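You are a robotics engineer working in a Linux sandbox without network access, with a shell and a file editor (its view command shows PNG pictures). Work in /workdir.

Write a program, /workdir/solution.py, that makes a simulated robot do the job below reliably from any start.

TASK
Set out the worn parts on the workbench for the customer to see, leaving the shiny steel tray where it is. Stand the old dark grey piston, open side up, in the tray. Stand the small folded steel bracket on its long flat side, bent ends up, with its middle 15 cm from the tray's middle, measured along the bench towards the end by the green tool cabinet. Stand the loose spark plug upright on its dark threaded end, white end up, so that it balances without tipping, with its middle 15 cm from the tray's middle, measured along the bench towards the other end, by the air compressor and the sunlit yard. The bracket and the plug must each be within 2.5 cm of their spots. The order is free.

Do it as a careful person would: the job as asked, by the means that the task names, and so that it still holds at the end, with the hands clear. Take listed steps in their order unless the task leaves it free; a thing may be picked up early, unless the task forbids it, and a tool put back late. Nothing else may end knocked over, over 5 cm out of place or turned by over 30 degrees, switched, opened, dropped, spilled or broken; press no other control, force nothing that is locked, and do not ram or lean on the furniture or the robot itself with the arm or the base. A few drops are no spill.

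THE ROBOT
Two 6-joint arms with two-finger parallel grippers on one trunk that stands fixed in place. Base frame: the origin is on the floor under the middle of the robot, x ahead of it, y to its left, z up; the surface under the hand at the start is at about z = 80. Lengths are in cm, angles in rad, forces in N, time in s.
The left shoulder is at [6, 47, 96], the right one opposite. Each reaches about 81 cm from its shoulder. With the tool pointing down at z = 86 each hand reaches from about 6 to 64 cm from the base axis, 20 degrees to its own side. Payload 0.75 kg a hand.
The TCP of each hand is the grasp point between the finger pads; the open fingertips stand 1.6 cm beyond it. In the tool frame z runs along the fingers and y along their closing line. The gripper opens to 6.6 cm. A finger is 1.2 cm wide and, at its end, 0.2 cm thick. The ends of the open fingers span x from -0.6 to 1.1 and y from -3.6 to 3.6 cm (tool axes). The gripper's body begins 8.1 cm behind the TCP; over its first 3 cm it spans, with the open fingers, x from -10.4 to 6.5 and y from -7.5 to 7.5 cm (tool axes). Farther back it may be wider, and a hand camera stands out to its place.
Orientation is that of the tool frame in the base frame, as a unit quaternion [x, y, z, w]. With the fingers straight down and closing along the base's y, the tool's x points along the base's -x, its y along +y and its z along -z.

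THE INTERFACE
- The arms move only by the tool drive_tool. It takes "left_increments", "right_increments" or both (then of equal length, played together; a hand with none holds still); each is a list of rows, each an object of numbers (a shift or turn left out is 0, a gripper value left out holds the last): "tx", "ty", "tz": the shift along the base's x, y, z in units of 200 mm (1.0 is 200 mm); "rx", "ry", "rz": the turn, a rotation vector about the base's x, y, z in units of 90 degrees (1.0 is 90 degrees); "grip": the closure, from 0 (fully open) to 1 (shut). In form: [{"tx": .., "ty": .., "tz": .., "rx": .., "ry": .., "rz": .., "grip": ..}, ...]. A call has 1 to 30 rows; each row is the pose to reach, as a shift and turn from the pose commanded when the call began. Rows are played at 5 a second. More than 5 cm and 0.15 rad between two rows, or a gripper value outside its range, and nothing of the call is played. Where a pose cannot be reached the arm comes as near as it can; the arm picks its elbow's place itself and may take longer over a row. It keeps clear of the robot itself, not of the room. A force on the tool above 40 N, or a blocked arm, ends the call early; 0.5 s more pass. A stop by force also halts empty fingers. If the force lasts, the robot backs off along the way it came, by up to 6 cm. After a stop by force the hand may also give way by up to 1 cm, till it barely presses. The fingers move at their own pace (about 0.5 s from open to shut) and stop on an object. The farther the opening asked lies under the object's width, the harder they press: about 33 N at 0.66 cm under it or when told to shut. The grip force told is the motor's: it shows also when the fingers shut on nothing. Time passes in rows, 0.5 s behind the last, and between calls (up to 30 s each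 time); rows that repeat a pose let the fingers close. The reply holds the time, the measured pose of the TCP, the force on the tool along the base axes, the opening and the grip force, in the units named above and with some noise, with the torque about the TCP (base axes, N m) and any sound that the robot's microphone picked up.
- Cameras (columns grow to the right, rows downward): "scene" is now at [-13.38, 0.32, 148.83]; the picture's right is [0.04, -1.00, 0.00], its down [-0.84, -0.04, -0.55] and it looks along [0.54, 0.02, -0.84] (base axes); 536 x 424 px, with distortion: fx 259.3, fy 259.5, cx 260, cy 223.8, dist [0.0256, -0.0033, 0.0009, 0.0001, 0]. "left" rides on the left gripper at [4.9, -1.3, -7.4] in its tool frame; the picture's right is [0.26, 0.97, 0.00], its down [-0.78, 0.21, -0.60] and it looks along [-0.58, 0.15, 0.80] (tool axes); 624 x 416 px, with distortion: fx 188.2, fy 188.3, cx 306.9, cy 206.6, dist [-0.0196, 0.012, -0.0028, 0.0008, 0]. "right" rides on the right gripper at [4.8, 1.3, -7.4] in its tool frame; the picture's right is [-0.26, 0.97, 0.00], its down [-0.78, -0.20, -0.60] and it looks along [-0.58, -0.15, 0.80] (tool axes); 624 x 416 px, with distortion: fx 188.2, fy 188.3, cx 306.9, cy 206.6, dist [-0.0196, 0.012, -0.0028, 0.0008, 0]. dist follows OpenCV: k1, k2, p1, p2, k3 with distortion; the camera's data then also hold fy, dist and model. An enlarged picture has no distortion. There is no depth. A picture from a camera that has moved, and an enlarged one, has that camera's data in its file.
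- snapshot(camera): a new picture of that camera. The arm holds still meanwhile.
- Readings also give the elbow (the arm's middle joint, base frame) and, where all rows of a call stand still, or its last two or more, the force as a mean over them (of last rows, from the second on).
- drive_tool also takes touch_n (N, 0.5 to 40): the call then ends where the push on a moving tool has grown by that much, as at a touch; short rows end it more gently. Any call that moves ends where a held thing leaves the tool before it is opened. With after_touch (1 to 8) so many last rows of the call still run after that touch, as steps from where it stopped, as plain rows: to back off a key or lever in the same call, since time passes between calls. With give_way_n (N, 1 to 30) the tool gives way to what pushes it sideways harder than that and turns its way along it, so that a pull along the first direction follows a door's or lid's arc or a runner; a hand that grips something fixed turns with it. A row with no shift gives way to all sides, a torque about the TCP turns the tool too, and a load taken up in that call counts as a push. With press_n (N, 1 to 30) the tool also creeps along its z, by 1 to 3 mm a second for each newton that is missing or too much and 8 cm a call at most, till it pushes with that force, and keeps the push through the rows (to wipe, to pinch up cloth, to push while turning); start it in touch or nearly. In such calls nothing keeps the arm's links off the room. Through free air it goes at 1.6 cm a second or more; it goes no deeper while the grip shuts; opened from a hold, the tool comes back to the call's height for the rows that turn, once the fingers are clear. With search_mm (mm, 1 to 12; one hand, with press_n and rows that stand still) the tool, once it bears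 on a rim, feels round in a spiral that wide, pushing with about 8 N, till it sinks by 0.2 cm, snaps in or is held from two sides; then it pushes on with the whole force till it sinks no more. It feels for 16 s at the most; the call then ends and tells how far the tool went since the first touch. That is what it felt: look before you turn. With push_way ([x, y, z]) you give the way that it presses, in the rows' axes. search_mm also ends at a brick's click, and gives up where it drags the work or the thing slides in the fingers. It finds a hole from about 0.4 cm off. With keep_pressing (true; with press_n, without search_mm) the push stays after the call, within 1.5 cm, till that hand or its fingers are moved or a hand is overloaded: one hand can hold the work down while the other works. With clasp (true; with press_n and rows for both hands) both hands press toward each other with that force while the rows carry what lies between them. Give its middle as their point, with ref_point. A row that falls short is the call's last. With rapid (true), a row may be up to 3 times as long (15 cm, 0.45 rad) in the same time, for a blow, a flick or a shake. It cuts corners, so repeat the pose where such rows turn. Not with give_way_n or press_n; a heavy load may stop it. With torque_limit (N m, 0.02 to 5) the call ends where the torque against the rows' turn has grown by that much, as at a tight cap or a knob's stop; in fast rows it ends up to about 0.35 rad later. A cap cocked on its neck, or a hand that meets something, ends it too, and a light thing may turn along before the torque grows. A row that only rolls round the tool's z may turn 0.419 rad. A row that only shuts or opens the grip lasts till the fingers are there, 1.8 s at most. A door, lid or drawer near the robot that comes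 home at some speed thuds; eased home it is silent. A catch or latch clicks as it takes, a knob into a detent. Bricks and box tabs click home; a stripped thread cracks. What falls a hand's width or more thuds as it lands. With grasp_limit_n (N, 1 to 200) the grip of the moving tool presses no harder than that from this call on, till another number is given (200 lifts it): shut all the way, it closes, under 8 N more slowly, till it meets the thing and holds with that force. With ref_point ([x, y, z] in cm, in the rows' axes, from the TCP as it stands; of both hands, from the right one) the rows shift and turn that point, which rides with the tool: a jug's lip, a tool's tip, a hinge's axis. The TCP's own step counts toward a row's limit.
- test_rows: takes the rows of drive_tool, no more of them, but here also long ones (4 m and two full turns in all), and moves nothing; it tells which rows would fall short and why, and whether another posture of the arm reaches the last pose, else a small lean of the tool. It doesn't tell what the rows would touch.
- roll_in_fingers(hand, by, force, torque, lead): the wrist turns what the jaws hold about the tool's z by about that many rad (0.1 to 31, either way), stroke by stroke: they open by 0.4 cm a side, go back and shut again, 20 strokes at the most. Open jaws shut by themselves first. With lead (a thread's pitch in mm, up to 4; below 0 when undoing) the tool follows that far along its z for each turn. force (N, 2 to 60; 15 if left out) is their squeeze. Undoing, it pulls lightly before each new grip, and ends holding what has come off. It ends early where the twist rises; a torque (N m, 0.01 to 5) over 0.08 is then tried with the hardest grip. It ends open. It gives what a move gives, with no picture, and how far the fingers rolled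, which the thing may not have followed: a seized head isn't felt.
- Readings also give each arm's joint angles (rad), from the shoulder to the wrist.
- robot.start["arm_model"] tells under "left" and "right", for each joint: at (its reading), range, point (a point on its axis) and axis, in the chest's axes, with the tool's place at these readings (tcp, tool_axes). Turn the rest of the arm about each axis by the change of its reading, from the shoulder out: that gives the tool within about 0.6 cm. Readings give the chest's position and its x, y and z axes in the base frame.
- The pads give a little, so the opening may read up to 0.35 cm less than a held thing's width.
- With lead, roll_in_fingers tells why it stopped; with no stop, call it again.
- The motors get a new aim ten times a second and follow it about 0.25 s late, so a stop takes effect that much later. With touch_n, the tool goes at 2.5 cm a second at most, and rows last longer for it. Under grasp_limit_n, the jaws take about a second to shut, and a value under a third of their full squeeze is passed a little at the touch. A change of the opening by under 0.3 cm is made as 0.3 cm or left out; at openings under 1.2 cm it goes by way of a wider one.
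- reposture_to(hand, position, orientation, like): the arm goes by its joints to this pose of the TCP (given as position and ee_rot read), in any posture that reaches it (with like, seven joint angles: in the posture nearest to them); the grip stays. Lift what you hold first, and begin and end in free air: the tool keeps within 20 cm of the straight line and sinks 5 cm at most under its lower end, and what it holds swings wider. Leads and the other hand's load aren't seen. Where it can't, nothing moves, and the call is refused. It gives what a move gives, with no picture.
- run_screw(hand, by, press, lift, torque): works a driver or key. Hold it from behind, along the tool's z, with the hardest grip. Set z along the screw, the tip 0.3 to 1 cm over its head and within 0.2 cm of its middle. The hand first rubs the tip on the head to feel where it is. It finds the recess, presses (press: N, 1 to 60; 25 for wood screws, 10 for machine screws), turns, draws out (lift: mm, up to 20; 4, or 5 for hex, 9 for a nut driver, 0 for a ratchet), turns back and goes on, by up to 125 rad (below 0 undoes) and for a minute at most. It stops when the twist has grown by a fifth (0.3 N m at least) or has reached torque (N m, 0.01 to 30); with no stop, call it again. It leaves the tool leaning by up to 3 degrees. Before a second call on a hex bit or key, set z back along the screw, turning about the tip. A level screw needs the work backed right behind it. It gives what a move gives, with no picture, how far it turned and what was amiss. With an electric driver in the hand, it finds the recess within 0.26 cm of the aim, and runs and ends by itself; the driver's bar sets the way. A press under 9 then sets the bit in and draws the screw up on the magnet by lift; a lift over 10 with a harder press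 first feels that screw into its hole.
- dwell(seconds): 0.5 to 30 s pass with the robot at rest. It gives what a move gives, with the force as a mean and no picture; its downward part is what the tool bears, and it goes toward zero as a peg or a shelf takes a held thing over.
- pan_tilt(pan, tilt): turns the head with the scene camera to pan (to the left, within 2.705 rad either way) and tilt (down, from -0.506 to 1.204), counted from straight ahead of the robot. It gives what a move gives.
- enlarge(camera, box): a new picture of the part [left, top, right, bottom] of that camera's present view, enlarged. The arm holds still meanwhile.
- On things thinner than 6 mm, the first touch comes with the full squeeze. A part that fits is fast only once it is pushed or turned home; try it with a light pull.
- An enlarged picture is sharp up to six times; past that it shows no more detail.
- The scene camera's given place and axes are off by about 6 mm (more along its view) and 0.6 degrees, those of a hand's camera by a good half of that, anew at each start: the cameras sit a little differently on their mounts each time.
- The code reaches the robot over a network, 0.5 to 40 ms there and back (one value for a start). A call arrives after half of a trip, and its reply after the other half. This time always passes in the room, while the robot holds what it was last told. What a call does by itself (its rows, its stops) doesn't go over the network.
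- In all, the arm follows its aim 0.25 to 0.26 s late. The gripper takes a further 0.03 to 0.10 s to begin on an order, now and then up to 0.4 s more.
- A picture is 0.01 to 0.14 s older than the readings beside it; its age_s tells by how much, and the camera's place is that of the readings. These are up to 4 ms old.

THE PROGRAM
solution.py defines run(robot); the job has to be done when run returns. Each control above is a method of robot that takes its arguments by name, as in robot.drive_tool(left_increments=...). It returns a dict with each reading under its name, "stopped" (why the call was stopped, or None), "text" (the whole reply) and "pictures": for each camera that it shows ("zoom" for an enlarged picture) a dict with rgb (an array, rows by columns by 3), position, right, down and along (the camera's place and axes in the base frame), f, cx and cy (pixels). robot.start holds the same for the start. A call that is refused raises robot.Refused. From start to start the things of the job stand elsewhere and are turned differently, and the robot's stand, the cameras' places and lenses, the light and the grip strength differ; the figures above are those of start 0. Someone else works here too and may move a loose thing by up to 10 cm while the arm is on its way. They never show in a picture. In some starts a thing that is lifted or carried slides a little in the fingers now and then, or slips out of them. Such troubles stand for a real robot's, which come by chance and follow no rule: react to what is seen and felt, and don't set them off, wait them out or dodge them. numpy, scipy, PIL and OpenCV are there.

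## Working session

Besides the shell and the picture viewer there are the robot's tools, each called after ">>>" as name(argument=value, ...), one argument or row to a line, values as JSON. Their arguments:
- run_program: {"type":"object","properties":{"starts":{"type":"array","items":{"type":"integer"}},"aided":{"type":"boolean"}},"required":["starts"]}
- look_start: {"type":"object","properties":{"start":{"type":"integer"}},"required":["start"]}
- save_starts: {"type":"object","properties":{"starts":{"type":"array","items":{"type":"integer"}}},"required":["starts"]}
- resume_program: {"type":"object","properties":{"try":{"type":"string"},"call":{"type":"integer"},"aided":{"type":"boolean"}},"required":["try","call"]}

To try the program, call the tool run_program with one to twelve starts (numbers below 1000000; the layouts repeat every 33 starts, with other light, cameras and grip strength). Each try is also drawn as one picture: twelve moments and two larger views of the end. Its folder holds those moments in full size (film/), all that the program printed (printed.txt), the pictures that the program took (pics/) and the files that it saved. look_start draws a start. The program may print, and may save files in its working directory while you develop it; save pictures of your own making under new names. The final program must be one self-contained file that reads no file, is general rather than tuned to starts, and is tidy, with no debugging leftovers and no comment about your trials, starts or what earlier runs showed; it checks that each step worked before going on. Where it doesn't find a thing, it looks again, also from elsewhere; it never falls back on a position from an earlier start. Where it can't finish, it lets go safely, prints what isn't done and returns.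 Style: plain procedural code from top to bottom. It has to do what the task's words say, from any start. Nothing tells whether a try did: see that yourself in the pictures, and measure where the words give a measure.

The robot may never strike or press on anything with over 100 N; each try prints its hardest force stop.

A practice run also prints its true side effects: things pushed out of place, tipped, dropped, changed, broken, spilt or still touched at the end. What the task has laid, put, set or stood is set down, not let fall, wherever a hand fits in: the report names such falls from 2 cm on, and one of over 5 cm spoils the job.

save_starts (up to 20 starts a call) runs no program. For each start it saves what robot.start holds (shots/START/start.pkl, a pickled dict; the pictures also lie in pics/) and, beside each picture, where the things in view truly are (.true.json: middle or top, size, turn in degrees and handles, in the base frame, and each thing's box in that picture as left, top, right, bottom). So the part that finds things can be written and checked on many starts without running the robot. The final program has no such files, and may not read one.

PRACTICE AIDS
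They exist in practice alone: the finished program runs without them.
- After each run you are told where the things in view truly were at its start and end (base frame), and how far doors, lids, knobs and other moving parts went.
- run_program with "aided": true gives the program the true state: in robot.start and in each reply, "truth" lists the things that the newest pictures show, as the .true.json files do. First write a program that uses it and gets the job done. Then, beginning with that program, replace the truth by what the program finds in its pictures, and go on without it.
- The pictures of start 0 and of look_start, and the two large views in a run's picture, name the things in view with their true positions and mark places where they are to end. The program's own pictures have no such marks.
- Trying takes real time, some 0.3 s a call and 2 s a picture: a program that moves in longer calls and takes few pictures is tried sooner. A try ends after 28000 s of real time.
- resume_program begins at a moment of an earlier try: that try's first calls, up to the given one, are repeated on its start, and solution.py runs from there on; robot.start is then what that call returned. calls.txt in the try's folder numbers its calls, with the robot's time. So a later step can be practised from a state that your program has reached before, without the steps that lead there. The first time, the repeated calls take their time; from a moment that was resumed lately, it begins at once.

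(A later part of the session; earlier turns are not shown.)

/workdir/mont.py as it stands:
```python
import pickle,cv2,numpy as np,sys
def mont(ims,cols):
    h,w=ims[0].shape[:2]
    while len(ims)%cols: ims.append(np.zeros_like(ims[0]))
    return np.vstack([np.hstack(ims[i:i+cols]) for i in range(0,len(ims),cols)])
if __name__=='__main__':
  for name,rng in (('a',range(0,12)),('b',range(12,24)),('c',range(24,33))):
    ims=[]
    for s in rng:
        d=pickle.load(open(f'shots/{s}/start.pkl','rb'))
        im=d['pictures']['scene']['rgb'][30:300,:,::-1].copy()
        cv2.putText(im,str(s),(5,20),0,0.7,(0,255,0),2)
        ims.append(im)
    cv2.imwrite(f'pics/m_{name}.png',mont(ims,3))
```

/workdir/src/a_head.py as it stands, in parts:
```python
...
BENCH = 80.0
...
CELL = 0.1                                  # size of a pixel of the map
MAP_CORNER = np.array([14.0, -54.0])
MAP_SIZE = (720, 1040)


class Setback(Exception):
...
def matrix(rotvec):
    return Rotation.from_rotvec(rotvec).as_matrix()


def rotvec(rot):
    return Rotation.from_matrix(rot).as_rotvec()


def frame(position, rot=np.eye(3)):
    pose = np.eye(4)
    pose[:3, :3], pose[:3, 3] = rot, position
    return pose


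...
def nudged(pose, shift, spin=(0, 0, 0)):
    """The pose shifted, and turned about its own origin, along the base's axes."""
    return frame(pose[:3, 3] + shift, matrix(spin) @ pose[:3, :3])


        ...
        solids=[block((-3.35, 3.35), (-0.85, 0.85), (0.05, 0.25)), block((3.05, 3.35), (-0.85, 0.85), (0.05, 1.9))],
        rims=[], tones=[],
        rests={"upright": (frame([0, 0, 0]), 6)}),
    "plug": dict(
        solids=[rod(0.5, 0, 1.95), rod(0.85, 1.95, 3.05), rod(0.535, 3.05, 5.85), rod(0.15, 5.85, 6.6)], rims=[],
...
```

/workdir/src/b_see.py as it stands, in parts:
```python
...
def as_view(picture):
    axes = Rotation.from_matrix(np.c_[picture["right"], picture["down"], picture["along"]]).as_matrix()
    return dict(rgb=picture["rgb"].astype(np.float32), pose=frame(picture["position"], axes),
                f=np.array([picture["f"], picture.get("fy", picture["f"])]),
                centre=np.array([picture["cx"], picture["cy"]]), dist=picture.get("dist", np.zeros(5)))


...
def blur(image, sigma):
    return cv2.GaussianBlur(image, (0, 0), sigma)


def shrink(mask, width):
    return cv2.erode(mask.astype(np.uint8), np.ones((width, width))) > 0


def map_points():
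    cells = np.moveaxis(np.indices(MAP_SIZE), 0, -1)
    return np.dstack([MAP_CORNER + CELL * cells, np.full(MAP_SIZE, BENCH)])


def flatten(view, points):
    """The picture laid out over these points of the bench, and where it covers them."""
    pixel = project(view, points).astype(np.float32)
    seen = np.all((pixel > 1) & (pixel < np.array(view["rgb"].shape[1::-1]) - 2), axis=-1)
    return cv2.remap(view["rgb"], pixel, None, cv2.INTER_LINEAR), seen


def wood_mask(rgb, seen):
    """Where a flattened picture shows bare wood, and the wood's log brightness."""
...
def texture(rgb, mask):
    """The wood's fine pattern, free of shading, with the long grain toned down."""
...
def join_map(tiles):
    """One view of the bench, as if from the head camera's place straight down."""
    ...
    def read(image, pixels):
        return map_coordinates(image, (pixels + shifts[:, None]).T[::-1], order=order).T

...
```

View /workdir/start0/pics/000_scene.png

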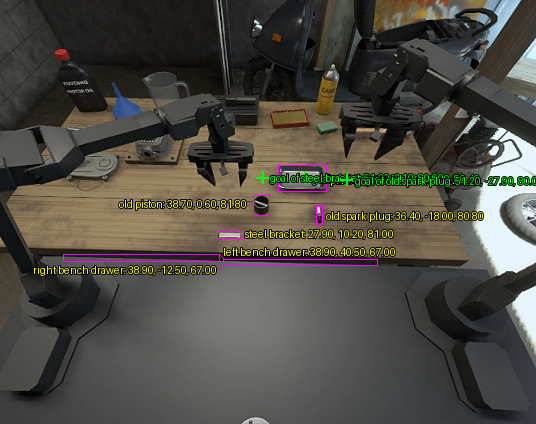

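View /workdir/pics/z.png

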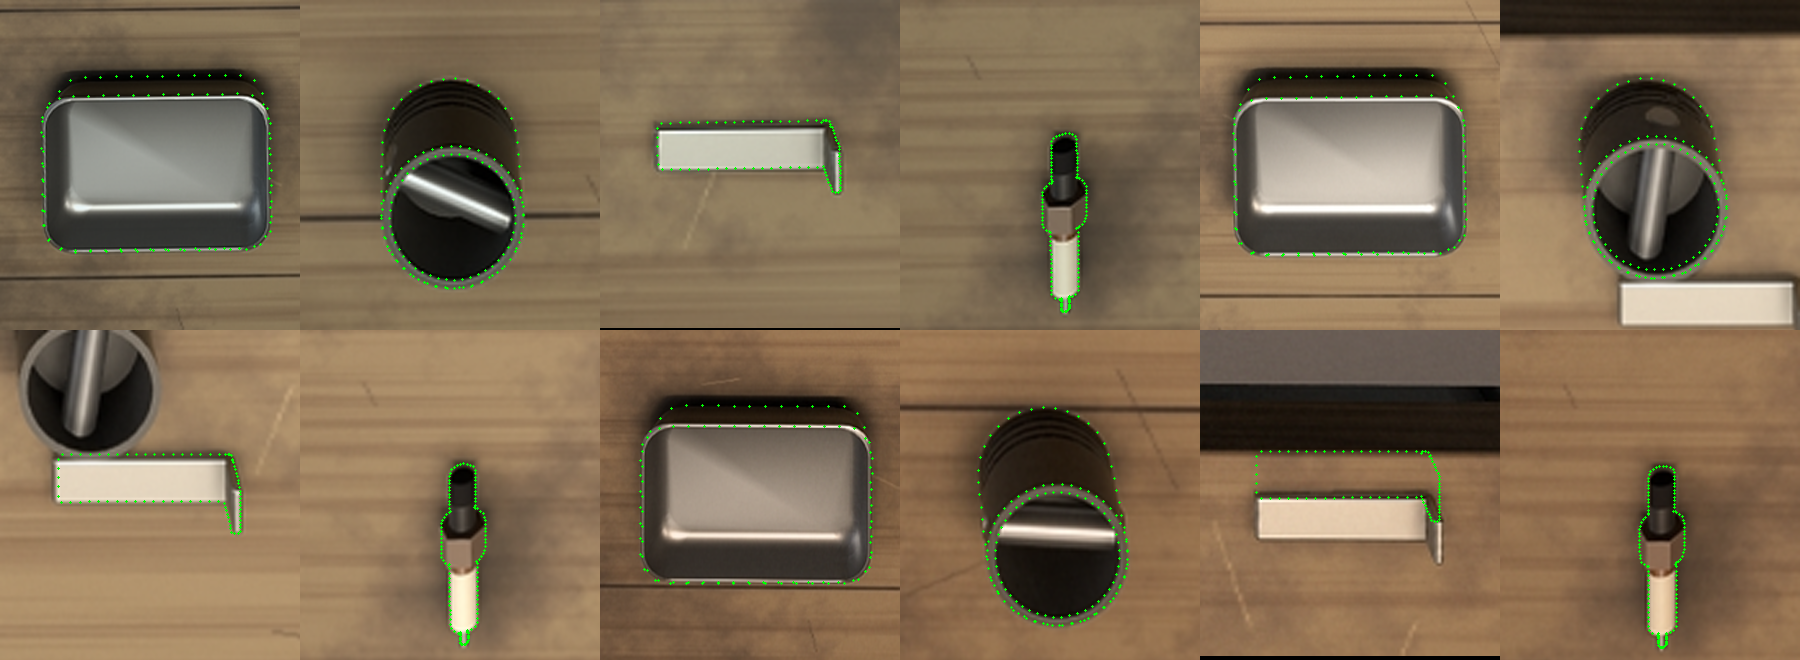

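```bash
cd /workdir && python - <<'E'
import pickle,numpy as np
s=pickle.load(open('shots/0/start.pkl','rb'))
for h in('left','right'): print(h,s['arm_model'][h]['range'])
E
python - <<'E'
import re
p='/workdir/src/a_head.py'; s=open(p).read()
s=s.replace('''        rims=[], tones=[],
        rests={"upright": (frame([0, 0, 0]), 6)}),
    "plug"''','''        rims=[], tones=[(x, y, 0.3, 1) for x in (-2.6, 0, 2.2) for y in (-0.3, 0.3)],
        rests={"upright": (frame([0, 0, 0]), 6)}),
    "plug"''')
s=s.replace('''MAP_SIZE = (720, 1040)
''','''MAP_SIZE = (720, 1040)
SHOULDER = {"left": np.array([6.0, 47.0, 96.0]), "right": np.array([6.0, -47.0, 96.0])}
''')
open(p,'w').write(s)
E
cat > src/c_reg.py <<'E'


# ---------------------------------------------------------------- a hand camera's true pose, from the wood

def patch_matches(view, bench_map, reach, half=20):
    """Points of the bench where the view puts patches of wood, the points where the map has them, and the wood's level."""
    eye = view["pose"][:3, 3]
    window = tuple(slice(max(c - 380, 0), max(c + 380, 1)) for c in ((eye[:2] - MAP_CORNER) / CELL).astype(int))
    points, mapped = map_points()[window], np.pad(bench_map["texture"][window], reach)
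    rgb, seen = flatten(view, points)
    distance = np.linalg.norm(points - eye, axis=2)
    seen &= (distance ** 2 < 0.45 * view["f"][0] * (eye[2] - BENCH)) & ((points - eye) @ view["pose"][:3, 2] > 0.3 * distance)
    if seen.sum() < 2000:
        return np.zeros((0, 3)), np.zeros((0, 3)), 0
    wood, level = wood_mask(rgb, seen)
    wood = shrink(wood, 7)
    pattern, filled = texture(rgb, wood), cv2.blur(wood.astype(np.float32), (2 * half + 1,) * 2)
    pairs = []
    for i, j in half + 14 * np.argwhere(filled[half:-half:14, half:-half:14] > 0.6):
        patch = pattern[i - half:i + half + 1, j - half:j + half + 1]
        around = mapped[i - half:i + half + 1 + 2 * reach, j - half:j + half + 1 + 2 * reach]
        score = cv2.matchTemplate(around, patch, cv2.TM_CCORR) / (np.sum(patch * patch) + 1e-6)
        a, b = np.unravel_index(score.argmax(), score.shape)
        if 0 < a < 2 * reach and 0 < b < 2 * reach and score[a, b] > 0.3:
            fine = [0.5 * (s[0] - s[2]) / (s[0] - 2 * s[1] + s[2] - 1e-9) for s in (score[a - 1:a + 2, b], score[a, b - 1:b + 2])]
            pairs.append([points[i, j], points[i, j] + CELL * np.r_[np.add([a, b], fine) - reach, 0]])
    return *np.reshape(pairs, (-1, 2, 3)).transpose(1, 0, 2), level


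def register(view, bench_map):
    """The view with its camera's pose corrected so that its wood lies on the map's, or None."""
    chance, stiffness = np.random.default_rng(0), 0.1 / np.array([1, 1, 1, 0.06, 0.06, 0.06])
    for reach in (45, 12, 5):
        seen_at, mapped_at, level = patch_matches(view, bench_map, reach)
        if len(seen_at) < 12:
            return None

        def miss(x):
            eye, rays = view["pose"][:3, 3] + x[:3], (seen_at - view["pose"][:3, 3]) @ matrix(x[3:]).T
            return (eye + rays * (BENCH - eye[2]) / np.minimum(rays[:, 2:], -1e-3) - mapped_at)[:, :2]

        def agreeing(x, limit):
            return np.sum(np.linalg.norm(miss(x), axis=1) < limit)

        off = miss(np.zeros(6))
        slope = np.stack([(miss(step) - off) / 1e-4 for step in np.eye(6) * 1e-4], 2)
        trials = [np.linalg.lstsq(np.vstack([*slope[few], np.diag(stiffness)]), np.r_[-off[few].ravel(), np.zeros(6)], rcond=None)[0]
                  for few in chance.integers(len(off), size=(10 * reach, 3))]
        x = least_squares(lambda x: np.r_[miss(x).ravel(), stiffness * x], max(trials, key=lambda x: agreeing(x, 0.1 + reach / 150)),
                          loss="cauchy", f_scale=0.15, x_scale=1 / stiffness).x
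        agreed = agreeing(x, 0.15)
        view = dict(view, pose=nudged(view["pose"], x[:3], x[3:]), level=level, agreed=(agreed, len(off)))
    return view if agreed >= max(20, 0.6 * len(off)) else None
E
cat > t_reg2.py <<'E'
import pickle,sys,time,glob
exec(''.join(open(f).read() for f in sorted(glob.glob('src/[abc]_*.py'))))
np.set_printoptions(precision=2,suppress=True,linewidth=190)
for d in sys.argv[1:]:
    st,log=pickle.load(open(d+'/log.pkl','rb'))
    M=join_map([as_view(r['pictures']['zoom']) for tag,cam,r,last in log if tag=='map'])
    out=d[5:]
    for tag,cam,r,last in log:
        if cam in('left','right'):
            t=time.time(); v=as_view(r['pictures'][cam]); w=register(v,M)
            out+=f" | {tag} "+('FAIL' if w is None else f"{w['agreed'][0]}/{w['agreed'][1]} h{w['pose'][2,3]-80:.0f}")
    print(out,round(time.time()-t,1))
E
python t_reg2.py runs/006_start0 runs/006_start3 runs/006_start6 runs/006_start7 runs/006_start18 runs/006_start28
```

```text
left [[-3.05433, 3.05433], [-1.81514, 1.22173], [0.0, 0.0], [0.03491, 3.10669], [-3.05433, 3.05433], [-1.8326, 2.19911], [-3.05433, 3.05433]]
right [[-3.05433, 3.05433], [-1.81514, 1.22173], [0.0, 0.0], [0.03491, 3.10669], [-3.05433, 3.05433], [-1.8326, 2.19911], [-3.05433, 3.05433]]
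006_start0 | 0_12 300/325 h17 | 0_7 221/244 h13 | 0_4 170/194 h10 | 0_j 175/197 h10 | 1_9 297/315 h14 | 1_4 193/212 h9 | 2_12 291/321 h16 | 2_7 233/268 h13 | 4_12 332/363 h16 | 4_7 238/277 h12 | 5_12 545/569 h20 | 5_7 393/413 h16 | 5_4 282/309 h13 | 5_j 259/280 h12 | 6_14 147/152 h14 | 6_9 125/127 h10 | 6_6 120/122 h7 | 6_j 129/130 h6 0.5
006_start3 | 0_12 285/316 h17 | 0_7 207/231 h12 | 0_4 137/156 h9 | 0_j 141/157 h9 | 1_9 271/325 h13 | 1_4 165/211 h9 | 2_12 324/336 h16 | 2_7 226/247 h12 | 3_7 157/159 h10 | 4_12 452/502 h18 | 4_7 314/354 h13 | 5_12 681/711 h24 | 5_7 520/545 h19 | 5_4 364/398 h16 | 5_j 326/351 h15 | 6_14 117/121 h14 | 6_9 56/64 h11 | 6_6 FAIL | 6_j FAIL 0.6
006_start6 | 0_12 206/259 h17 | 0_7 187/217 h13 | 0_4 151/165 h10 | 0_j 155/170 h10 | 1_9 289/306 h13 | 1_4 193/203 h9 | 2_12 395/413 h17 | 2_7 283/308 h13 | 3_7 202/212 h11 | 4_12 402/442 h18 | 4_7 278/324 h13 | 5_12 712/747 h22 | 5_7 488/511 h17 | 5_4 341/358 h14 | 5_j 255/273 h13 | 6_14 131/145 h13 | 6_9 112/127 h10 | 6_6 112/124 h7 | 6_j 111/128 h6 0.6
006_start7 | 0_12 350/392 h17 | 0_7 262/302 h13 | 0_4 197/221 h10 | 0_j 163/187 h9 | 1_9 263/277 h14 | 1_4 187/201 h9 | 4_12 379/388 h18 | 4_7 275/282 h13 | 5_12 663/697 h23 | 5_7 454/493 h18 | 5_4 351/379 h15 | 5_j 346/369 h15 | 6_14 87/91 h16 | 6_9 107/109 h10 | 6_6 116/117 h7 | 6_j 115/115 h6 | 7_8 217/224 h12 0.7
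006_start18 | 0_12 345/383 h17 | 0_7 251/286 h13 | 0_4 175/197 h9 | 0_j 184/217 h10 | 1_9 258/278 h13 | 1_4 167/198 h9 | 2_12 343/356 h15 | 2_7 280/294 h13 | 4_12 446/457 h17 | 4_7 318/333 h13 | 5_12 663/697 h22 | 5_7 514/541 h17 | 5_4 390/410 h14 | 5_j 431/451 h15 | 6_14 121/123 h15 | 6_9 129/135 h10 | 6_6 122/127 h7 | 6_j 131/133 h5 | 7_8 198/207 h11 0.7
006_start28 | 0_12 231/268 h17 | 0_7 156/168 h13 | 0_4 106/119 h9 | 0_j 96/114 h10 | 1_9 287/309 h13 | 1_4 180/192 h9 | 2_12 264/282 h16 | 2_7 182/203 h13 | 3_7 177/177 h10 | 4_12 440/500 h17 | 4_7 290/328 h13 | 5_12 636/682 h22 | 5_7 485/510 h18 | 5_4 386/405 h15 | 5_j 351/375 h14 | 6_14 139/139 h13 | 6_9 123/126 h10 | 6_6 112/116 h7 | 6_j 118/122 h7 | 7_8 228/229 h11 0.7
```

```bash
cd /workdir && python - <<'E'
import pickle,sys,time,glob
exec(''.join(open(f).read() for f in sorted(glob.glob('src/[abc]_*.py'))))
from mont import mont
ims=[]
for d in ('runs/006_start3','runs/006_start0'):
    st,log=pickle.load(open(d+'/log.pkl','rb'))
    for tag,cam,r,last in log:
        if tag in('6_9','6_6') and cam in('left','right'):
            ims.append(r['pictures'][cam]['rgb'][...,::-1]); print(tag,last[cam+'_position'],r['pictures'][cam]['position'])
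cv2.imwrite('pics/z.png',mont(ims,2))
E
```

```text
6_9 [60.35, -11.01, 90.53] [ 56.31 -18.98  89.84]
6_6 [60.38, -11.03, 87.53] [ 56.33 -19.01  86.84]
6_9 [51.01, -27.9, 90.72] [ 46.94 -35.87  89.99]
6_6 [51.09, -27.93, 87.63] [ 47.01 -35.87  86.93]
```

View /workdir/pics/z.png

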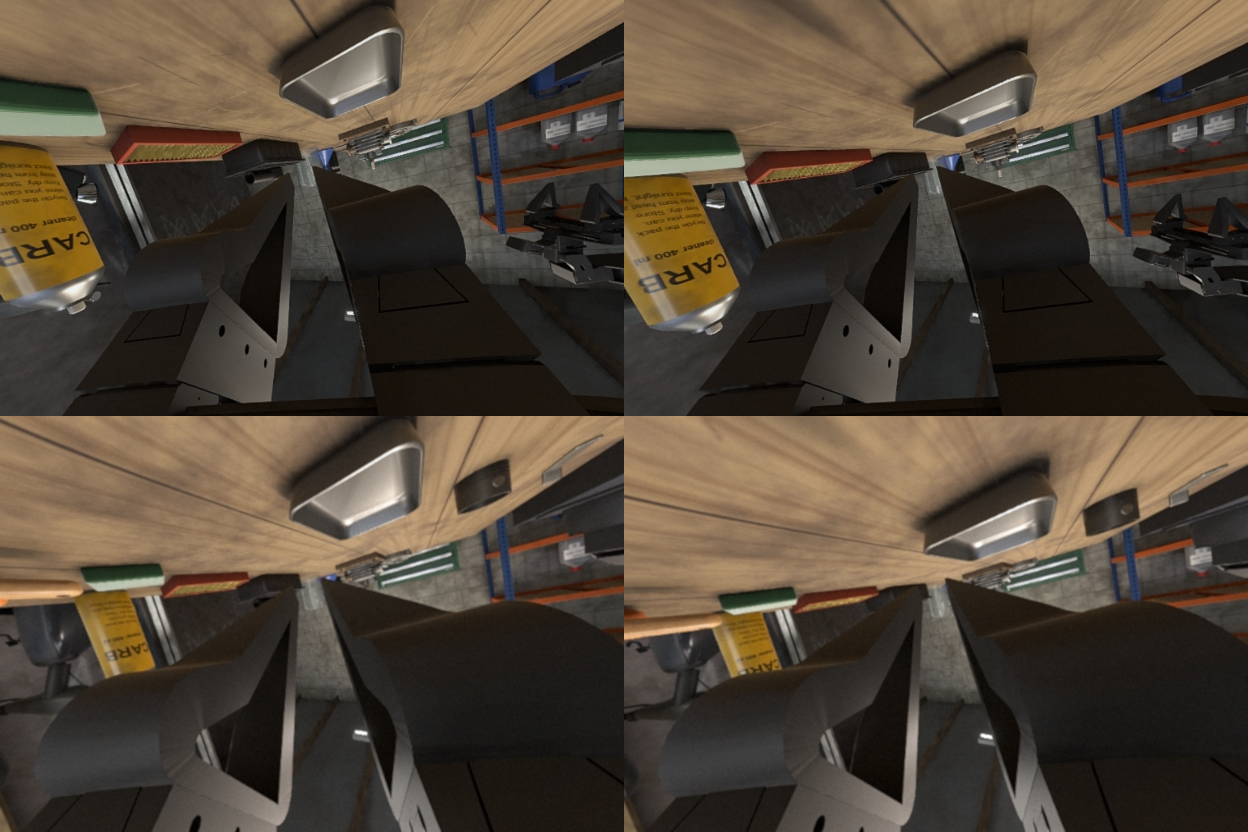

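```bash
cd /workdir && cat > t_reg2.py <<'E'
import pickle,sys,time,glob
exec(''.join(open(f).read() for f in sorted(glob.glob('src/[abc]_*.py'))))
np.set_printoptions(precision=2,suppress=True,linewidth=190)
for d in sys.argv[1:]:
    st,log=pickle.load(open(d+'/log.pkl','rb'))
    M=join_map([as_view(r['pictures']['zoom']) for tag,cam,r,last in log if tag=='map'])
    print(d[5:]); corr={'left':np.eye(4),'right':np.eye(4)}
    for tag,cam,r,last in log:
        if cam in('left','right'):
            t=time.time(); v=as_view(r['pictures'][cam]); tcp=frame(last[cam+'_position'],Rotation.from_quat(last[cam+'_ee_rot']).as_matrix())
            w=register(dict(v,pose=v['pose']@corr[cam]),M)
            if w is None: print(tag,'FAIL'); continue
            corr[cam]=np.linalg.inv(v['pose'])@w['pose']; T=w['pose']@np.linalg.inv(v['pose'])@tcp
            print(' ',cam[0],tag,w['agreed'],T[:3,3]-tcp[:3,3],np.degrees(rotvec(T[:3,:3]@tcp[:3,:3].T)))
E
python t_reg2.py runs/006_start3 runs/006_start7
```

```text
006_start3
  l 0_12 (np.int64(285), 316) [ 0.64  0.39 -0.12] [ 1.01  0.47 -1.5 ]
  l 0_7 (np.int64(206), 231) [ 0.61  0.34 -0.14] [ 0.7   0.58 -1.63]
  l 0_4 (np.int64(138), 156) [ 0.6   0.25 -0.19] [ 0.51  0.62 -1.69]
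  l 0_j (np.int64(141), 157) [ 0.59  0.3  -0.2 ] [ 0.57  0.68 -1.69]
  l 1_9 (np.int64(271), 324) [ 1.57  0.02 -0.23] [ 1.06  0.55 -1.35]
  l 1_4 (np.int64(166), 212) [ 1.56 -0.04 -0.31] [ 0.94  0.6  -1.51]
  l 2_12 (np.int64(323), 335) [ 0.75  0.24 -0.38] [ 1.49 -0.13 -1.42]
  l 2_7 (np.int64(225), 247) [ 0.69  0.17 -0.44] [ 1.46 -0.04 -1.48]
  l 3_7 (np.int64(156), 159) [ 1.78 -0.03 -0.44] [ 1.5   0.22 -1.22]
  r 4_12 (np.int64(452), 502) [ 0.71 -0.98  0.37] [-0.69  2.65 -1.19]
  r 4_7 (np.int64(312), 354) [ 0.9  -1.03  0.35] [-0.78  2.36 -1.65]
  r 5_12 (np.int64(681), 711) [ 1.09 -0.3   1.99] [3.66 2.77 1.02]
  r 5_7 (np.int64(520), 545) [ 1.14 -0.2   1.91] [3.63 2.87 0.55]
  r 5_4 (np.int64(364), 398) [ 1.19 -0.13  1.87] [3.62 2.89 0.25]
  r 5_j (np.int64(327), 351) [ 1.23 -0.1   1.88] [3.71 3.01 0.17]
  r 6_14 (np.int64(89), 96) [ 1.9  -1.72  1.49] [ 2.9  -0.72 -0.27]
  r 6_9 (np.int64(101), 109) [ 2.03 -1.88  1.56] [ 2.98 -0.43 -0.37]
  r 6_6 (np.int64(114), 121) [ 2.15 -1.85  1.47] [ 3.07 -0.41 -0.44]
  r 6_j (np.int64(111), 119) [ 2.18 -1.87  1.49] [ 3.06 -0.46 -0.5 ]
006_start7
  l 0_12 (np.int64(350), 392) [-0.47 -0.69  0.47] [-1.25 -1.26  0.18]
  l 0_7 (np.int64(262), 303) [-0.48 -0.73  0.42] [-1.07 -1.26  0.15]
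  l 0_4 (np.int64(198), 221) [-0.5  -0.73  0.41] [-0.84 -1.24  0.19]
  l 0_j (np.int64(163), 186) [-0.51 -0.71  0.37] [-0.84 -1.32  0.21]
  l 1_9 (np.int64(262), 278) [-0.37 -0.54  0.55] [-1.34 -1.67 -0.11]
  l 1_4 (np.int64(188), 202) [-0.41 -0.6   0.55] [-1.24 -1.68 -0.09]
  r 4_12 (np.int64(379), 388) [-1.16 -0.62  0.8 ] [3.67 0.24 0.19]
  r 4_7 (np.int64(275), 282) [-1.18 -0.67  0.71] [ 3.63  0.37 -0.08]
  r 5_12 (np.int64(664), 698) [-0.75 -0.26  0.71] [ 4.45 -1.19 -1.49]
  r 5_7 (np.int64(454), 493) [-0.7  -0.29  0.57] [ 4.3  -1.31 -1.8 ]
  r 5_4 (np.int64(350), 379) [-0.69 -0.29  0.5 ] [ 4.22 -1.39 -1.96]
  r 5_j (np.int64(346), 369) [-0.64 -0.3   0.5 ] [ 4.29 -1.41 -1.97]
  r 6_14 (np.int64(28), 40) [ 3.67 -3.99  0.61] [6.78 3.94 3.21]
  r 6_9 (np.int64(107), 109) [ 0.22 -2.45  0.97] [ 1.79 -1.53 -3.32]
  r 6_6 (np.int64(116), 117) [ 0.26 -2.54  0.81] [ 1.62 -1.47 -3.31]
  r 6_j (np.int64(115), 115) [ 0.3  -2.51  0.79] [ 1.29 -1.38 -3.5 ]
  r 7_8 (np.int64(217), 224) [-0.37 -1.37  1.32] [ 3.52 -1.35 -1.19]
```

```bash
cd /workdir && cat > src/c_reg.py <<'E'


# ---------------------------------------------------------------- a hand camera's true pose, from the wood

def patch_matches(view, bench_map, reach, half=20):
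    """Pairs of bench points: where the view puts a patch of wood and where the map has it. Also how many
    patches were tried, and the wood's brightness."""
    eye = view["pose"][:3, 3]
    window = tuple(slice(max(c - 380, 0), max(c + 380, 1)) for c in ((eye[:2] - MAP_CORNER) / CELL).astype(int))
    points, mapped = map_points()[window], np.pad(bench_map["texture"][window], reach)
    rgb, seen = flatten(view, points)
    distance = np.linalg.norm(points - eye, axis=2)
    seen &= distance ** 2 < 0.45 * view["f"][0] * (eye[2] - BENCH)
    seen &= (points - eye) @ view["pose"][:3, 2] > 0.3 * distance
    if seen.sum() < 2000:
        return [], 0, 0
    wood, level = wood_mask(rgb, seen)
    wood = shrink(wood, 7)
    pattern = texture(rgb, wood)
    filled = cv2.blur((wood & bench_map["wood"][window]).astype(np.float32), (2 * half + 1,) * 2)
    middles = half + 14 * np.argwhere(filled[half:-half:14, half:-half:14] > 0.6)
    pairs = []
    for i, j in middles:
        patch = pattern[i - half:i + half + 1, j - half:j + half + 1]
        around = mapped[i - half:i + half + 1 + 2 * reach, j - half:j + half + 1 + 2 * reach]
        score = cv2.matchTemplate(around, patch, cv2.TM_CCORR) / (np.sum(patch * patch) + 1e-6)
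        a, b = np.unravel_index(score.argmax(), score.shape)
        if 0 < a < 2 * reach and 0 < b < 2 * reach and score[a, b] > 0.3:
            peaks = score[a - 1:a + 2, b], score[a, b - 1:b + 2]
            fine = [0.5 * (s[0] - s[2]) / (s[0] - 2 * s[1] + s[2] - 1e-9) for s in peaks]
            pairs.append([points[i, j], points[i, j] + CELL * np.r_[np.add([a, b], fine) - reach, 0]])
    return np.array(pairs), len(middles), level


def register(view, bench_map):
    """The view with its camera's pose corrected so that its wood lies on the map's, or None."""
    chance, stiffness = np.random.default_rng(0), 0.1 / np.array([1, 1, 1, 0.06, 0.06, 0.06])
    for reach in (45, 25, 10, 5):
        pairs, tried, level = patch_matches(view, bench_map, reach)
        if len(pairs) < 8:
            return None

        def miss(x):
            eye, rays = view["pose"][:3, 3] + x[:3], (pairs[:, 0] - view["pose"][:3, 3]) @ matrix(x[3:]).T
            return (eye + rays * (BENCH - eye[2]) / np.minimum(rays[:, 2:], -1e-3) - pairs[:, 1])[:, :2]

        def agreeing(x):
            return np.sum(np.linalg.norm(miss(x), axis=1) < 0.12 + reach / 150)

        off = miss(np.zeros(6))
        slope = np.stack([(miss(step) - off) / 1e-4 for step in np.eye(6) * 1e-4], 2)
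        trials = [-np.linalg.pinv(np.vstack([*slope[few], np.diag(stiffness)]))[:, :6] @ off[few].ravel()
                  for few in chance.integers(len(off), size=(8 * reach, 3))]
        x = least_squares(lambda x: np.r_[miss(x).ravel(), stiffness * x], max(trials, key=agreeing),
                          loss="cauchy", f_scale=0.15, x_scale=1 / stiffness).x
        agreed = agreeing(x)
        view = dict(view, pose=nudged(view["pose"], x[:3], x[3:]), level=level, agreed=(int(agreed), tried))
    return view if agreed >= max(25, 0.45 * tried) else None
E
python t_reg2.py runs/006_start3 runs/006_start7 runs/006_start28 runs/006_start6| cut -c1-70
```

```text
006_start3
  l 0_12 (286, 347) [ 0.64  0.39 -0.12] [ 1.01  0.47 -1.5 ]
  l 0_7 (206, 258) [ 0.61  0.34 -0.14] [ 0.72  0.59 -1.63]
  l 0_4 (138, 187) [ 0.61  0.25 -0.2 ] [ 0.51  0.62 -1.7 ]
  l 0_j (141, 185) [ 0.6  0.3 -0.2] [ 0.58  0.68 -1.69]
  l 1_9 (271, 329) [ 1.57  0.02 -0.23] [ 1.06  0.55 -1.35]
  l 1_4 (166, 218) [ 1.56 -0.04 -0.31] [ 0.94  0.6  -1.52]
  l 2_12 (321, 345) [ 0.75  0.24 -0.39] [ 1.49 -0.13 -1.42]
  l 2_7 (225, 258) [ 0.69  0.17 -0.44] [ 1.46 -0.04 -1.48]
  l 3_7 (156, 159) [ 1.77 -0.03 -0.44] [ 1.5   0.23 -1.22]
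  r 4_12 (455, 548) [ 0.71 -0.98  0.37] [-0.69  2.65 -1.19]
  r 4_7 (313, 376) [ 0.9  -1.03  0.35] [-0.78  2.36 -1.65]
  r 5_12 (673, 714) [ 1.09 -0.3   1.99] [3.65 2.78 1.02]
  r 5_7 (518, 562) [ 1.14 -0.2   1.91] [3.63 2.87 0.55]
  r 5_4 (366, 414) [ 1.18 -0.13  1.87] [3.62 2.89 0.25]
  r 5_j (325, 366) [ 1.23 -0.1   1.88] [3.71 3.01 0.17]
  r 6_14 (109, 111) [ 1.88 -1.88  1.7 ] [ 2.94 -0.31 -0.15]
  r 6_9 (101, 106) [ 2.03 -1.87  1.56] [ 2.97 -0.42 -0.41]
  r 6_6 (113, 119) [ 2.16 -1.85  1.46] [ 3.1 -0.4 -0.4]
  r 6_j (109, 116) [ 2.18 -1.86  1.49] [ 3.05 -0.45 -0.49]
006_start7
  l 0_12 (350, 433) [-0.47 -0.69  0.47] [-1.25 -1.26  0.18]
  l 0_7 (262, 337) [-0.48 -0.73  0.42] [-1.07 -1.27  0.15]
  l 0_4 (198, 250) [-0.5  -0.73  0.41] [-0.84 -1.24  0.19]
  l 0_j (161, 225) [-0.51 -0.71  0.37] [-0.83 -1.31  0.21]
  l 1_9 (259, 287) [-0.37 -0.54  0.55] [-1.34 -1.67 -0.11]
  l 1_4 (186, 210) [-0.41 -0.6   0.55] [-1.25 -1.67 -0.1 ]
  r 4_12 (380, 389) [-1.16 -0.62  0.8 ] [3.67 0.24 0.19]
  r 4_7 (277, 281) [-1.18 -0.67  0.71] [ 3.63  0.37 -0.08]
  r 5_12 (653, 704) [-0.75 -0.25  0.71] [ 4.43 -1.18 -1.49]
  r 5_7 (449, 504) [-0.7  -0.29  0.57] [ 4.28 -1.3  -1.8 ]
  r 5_4 (345, 383) [-0.69 -0.28  0.51] [ 4.2  -1.38 -1.97]
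  r 5_j (343, 386) [-0.64 -0.3   0.51] [ 4.26 -1.4  -1.97]
  r 6_14 (66, 90) [ 0.3  -2.51  1.47] [ 2.08 -0.99 -2.85]
  r 6_9 (105, 109) [ 0.21 -2.45  0.98] [ 1.76 -1.54 -3.36]
  r 6_6 (113, 119) [ 0.26 -2.53  0.81] [ 1.62 -1.48 -3.34]
  r 6_j (114, 116) [ 0.3  -2.51  0.79] [ 1.29 -1.39 -3.5 ]
  r 7_8 (217, 226) [-0.37 -1.37  1.32] [ 3.52 -1.35 -1.19]
006_start28
  l 0_12 (231, 281) [-1.33 -1.21 -0.44] [-0.56 -1.96 -3.51]
  l 0_7 (153, 185) [-1.34 -1.21 -0.3 ] [-0.53 -1.93 -3.59]
  l 0_4 (104, 134) [-1.39 -1.25 -0.25] [-0.44 -1.98 -3.62]
  l 0_j (98, 132) [-1.41 -1.22 -0.24] [-0.45 -1.84 -3.56]
  l 1_9 (283, 308) [-1.17 -1.32 -0.3 ] [ 1.36 -1.64 -3.2 ]
  l 1_4 (178, 196) [-1.15 -1.32 -0.19] [ 1.43 -1.66 -3.23]
  l 2_12 (259, 296) [-1.15 -1.15 -0.24] [-0.23 -2.14 -3.33]
  l 2_7 (182, 219) [-1.18 -1.17 -0.13] [-0.18 -2.19 -3.32]
  l 3_7 (177, 177) [-1.12 -1.1  -0.04] [ 1.74 -1.74 -2.87]
  r 4_12 (440, 523) [-1.11 -0.26 -0.11] [ 1.06  1.64 -3.83]
  r 4_7 (289, 359) [-1.05 -0.32 -0.08] [ 1.07  1.49 -4.04]
  r 5_12 (630, 700) [-1.09  0.28  0.4 ] [-0.81  1.79 -2.82]
  r 5_7 (478, 535) [-1.13  0.31  0.4 ] [-0.87  1.69 -2.96]
  r 5_4 (382, 425) [-1.12  0.32  0.42] [-0.88  1.6  -3.05]
  r 5_j (346, 388) [-1.11  0.3   0.46] [-0.95  1.63 -3.02]
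  r 6_14 (137, 137) [-1.66 -0.21  0.3 ] [ 2.56  2.94 -1.66]
  r 6_9 (122, 124) [-1.59 -0.24  0.37] [ 2.75  2.81 -1.7 ]
  r 6_6 (109, 113) [-1.56 -0.23  0.45] [ 2.68  2.75 -1.78]
  r 6_j (115, 119) [-1.57 -0.22  0.45] [ 2.64  2.76 -1.82]
  r 7_8 (226, 228) [-1.9  -0.31 -0.04] [ 1.91  2.65 -2.99]
006_start6
  l 0_12 (207, 289) [-0.42 -0.23  0.31] [-3.    1.98  7.14]
  l 0_7 (189, 235) [-0.35 -0.18  0.31] [-2.52  1.82  7.44]
  l 0_4 (152, 173) [-0.31 -0.13  0.23] [-2.14  1.52  7.64]
  l 0_j (155, 175) [-0.33 -0.17  0.3 ] [-2.34  1.43  7.65]
  l 1_9 (291, 318) [-0.8   0.31  0.33] [-4.59  0.56  6.6 ]
  l 1_4 (191, 210) [-0.76  0.39  0.39] [-4.22  0.61  6.93]
  l 2_12 (396, 421) [-0.58 -0.14  0.8 ] [-4.19  3.23  6.14]
  l 2_7 (283, 312) [-0.5  -0.16  0.82] [-4.12  3.07  6.36]
  l 3_7 (203, 212) [-0.92  0.16  0.62] [-6.01  1.41  5.44]
  r 4_12 (402, 477) [-0.96  0.3   0.04] [ 3.93  1.24 -1.94]
  r 4_7 (280, 345) [-1.    0.24  0.03] [ 3.88  1.47 -2.13]
  r 5_12 (704, 749) [-0.6   0.37 -0.08] [ 1.6  -0.34 -3.16]
  r 5_7 (487, 523) [-0.55  0.38 -0.06] [ 1.54 -0.39 -3.39]
  r 5_4 (341, 365) [-0.54  0.4  -0.05] [ 1.46 -0.51 -3.53]
  r 5_j (256, 274) [-0.52  0.41 -0.06] [ 1.3  -0.63 -3.64]
  r 6_14 (132, 155) [-0.03 -0.68  0.51] [ 2.33  1.64 -3.74]
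  r 6_9 (110, 138) [ 0.   -0.71  0.35] [ 1.97  1.68 -3.96]
  r 6_6 (111, 128) [ 0.04 -0.74  0.33] [ 1.72  1.84 -4.  ]
  r 6_j (110, 129) [ 0.06 -0.77  0.32] [ 1.51  1.87 -3.99]
```

```bash
cd /workdir && python - <<'E'
import pickle,sys,time,glob
exec(''.join(open(f).read() for f in sorted(glob.glob('src/[abc]_*.py'))))
from mont import mont
ims=[]
for d in ('runs/007_start1','runs/007_start5','runs/007_start19'):
    st,log=pickle.load(open(d+'/log.pkl','rb'))
    for tag,cam,r,last in log:
        if tag in('tips0','tips0.6'):
            p=r['pictures']['zoom']; ims.append(cv2.resize(p['rgb'][...,::-1],(468,312),interpolation=cv2.INTER_AREA)); print(tag,p['rgb'].shape,p['f'],p['cx'],p['cy'],last['left_grip_width'],last['right_grip_width'])
cv2.imwrite('pics/z.png',mont(ims,4))
E
```

```text
tips0 (414, 624, 3) 561.9 301.4 288.7 6.6 6.6
tips0.6 (414, 624, 3) 561.9 301.4 288.7 6.6 2.6
tips0 (414, 624, 3) 561.9 301.4 288.7 6.6 6.6
tips0.6 (414, 624, 3) 561.9 301.4 288.7 2.6 6.6
tips0 (414, 624, 3) 561.9 301.4 288.7 6.59 6.59
tips0.6 (414, 624, 3) 561.9 301.4 288.7 6.59 2.6
tips0 (414, 624, 3) 561.9 301.4 288.7 6.59 6.59
tips0.6 (414, 624, 3) 561.9 301.4 288.7 2.6 6.59
tips0 (414, 624, 3) 561.9 301.4 288.7 6.59 6.59
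tips0.6 (414, 624, 3) 561.9 301.4 288.7 6.59 2.59
tips0 (414, 624, 3) 561.9 301.4 288.7 6.59 6.59
tips0.6 (414, 624, 3) 561.9 301.4 288.7 2.59 6.59
```

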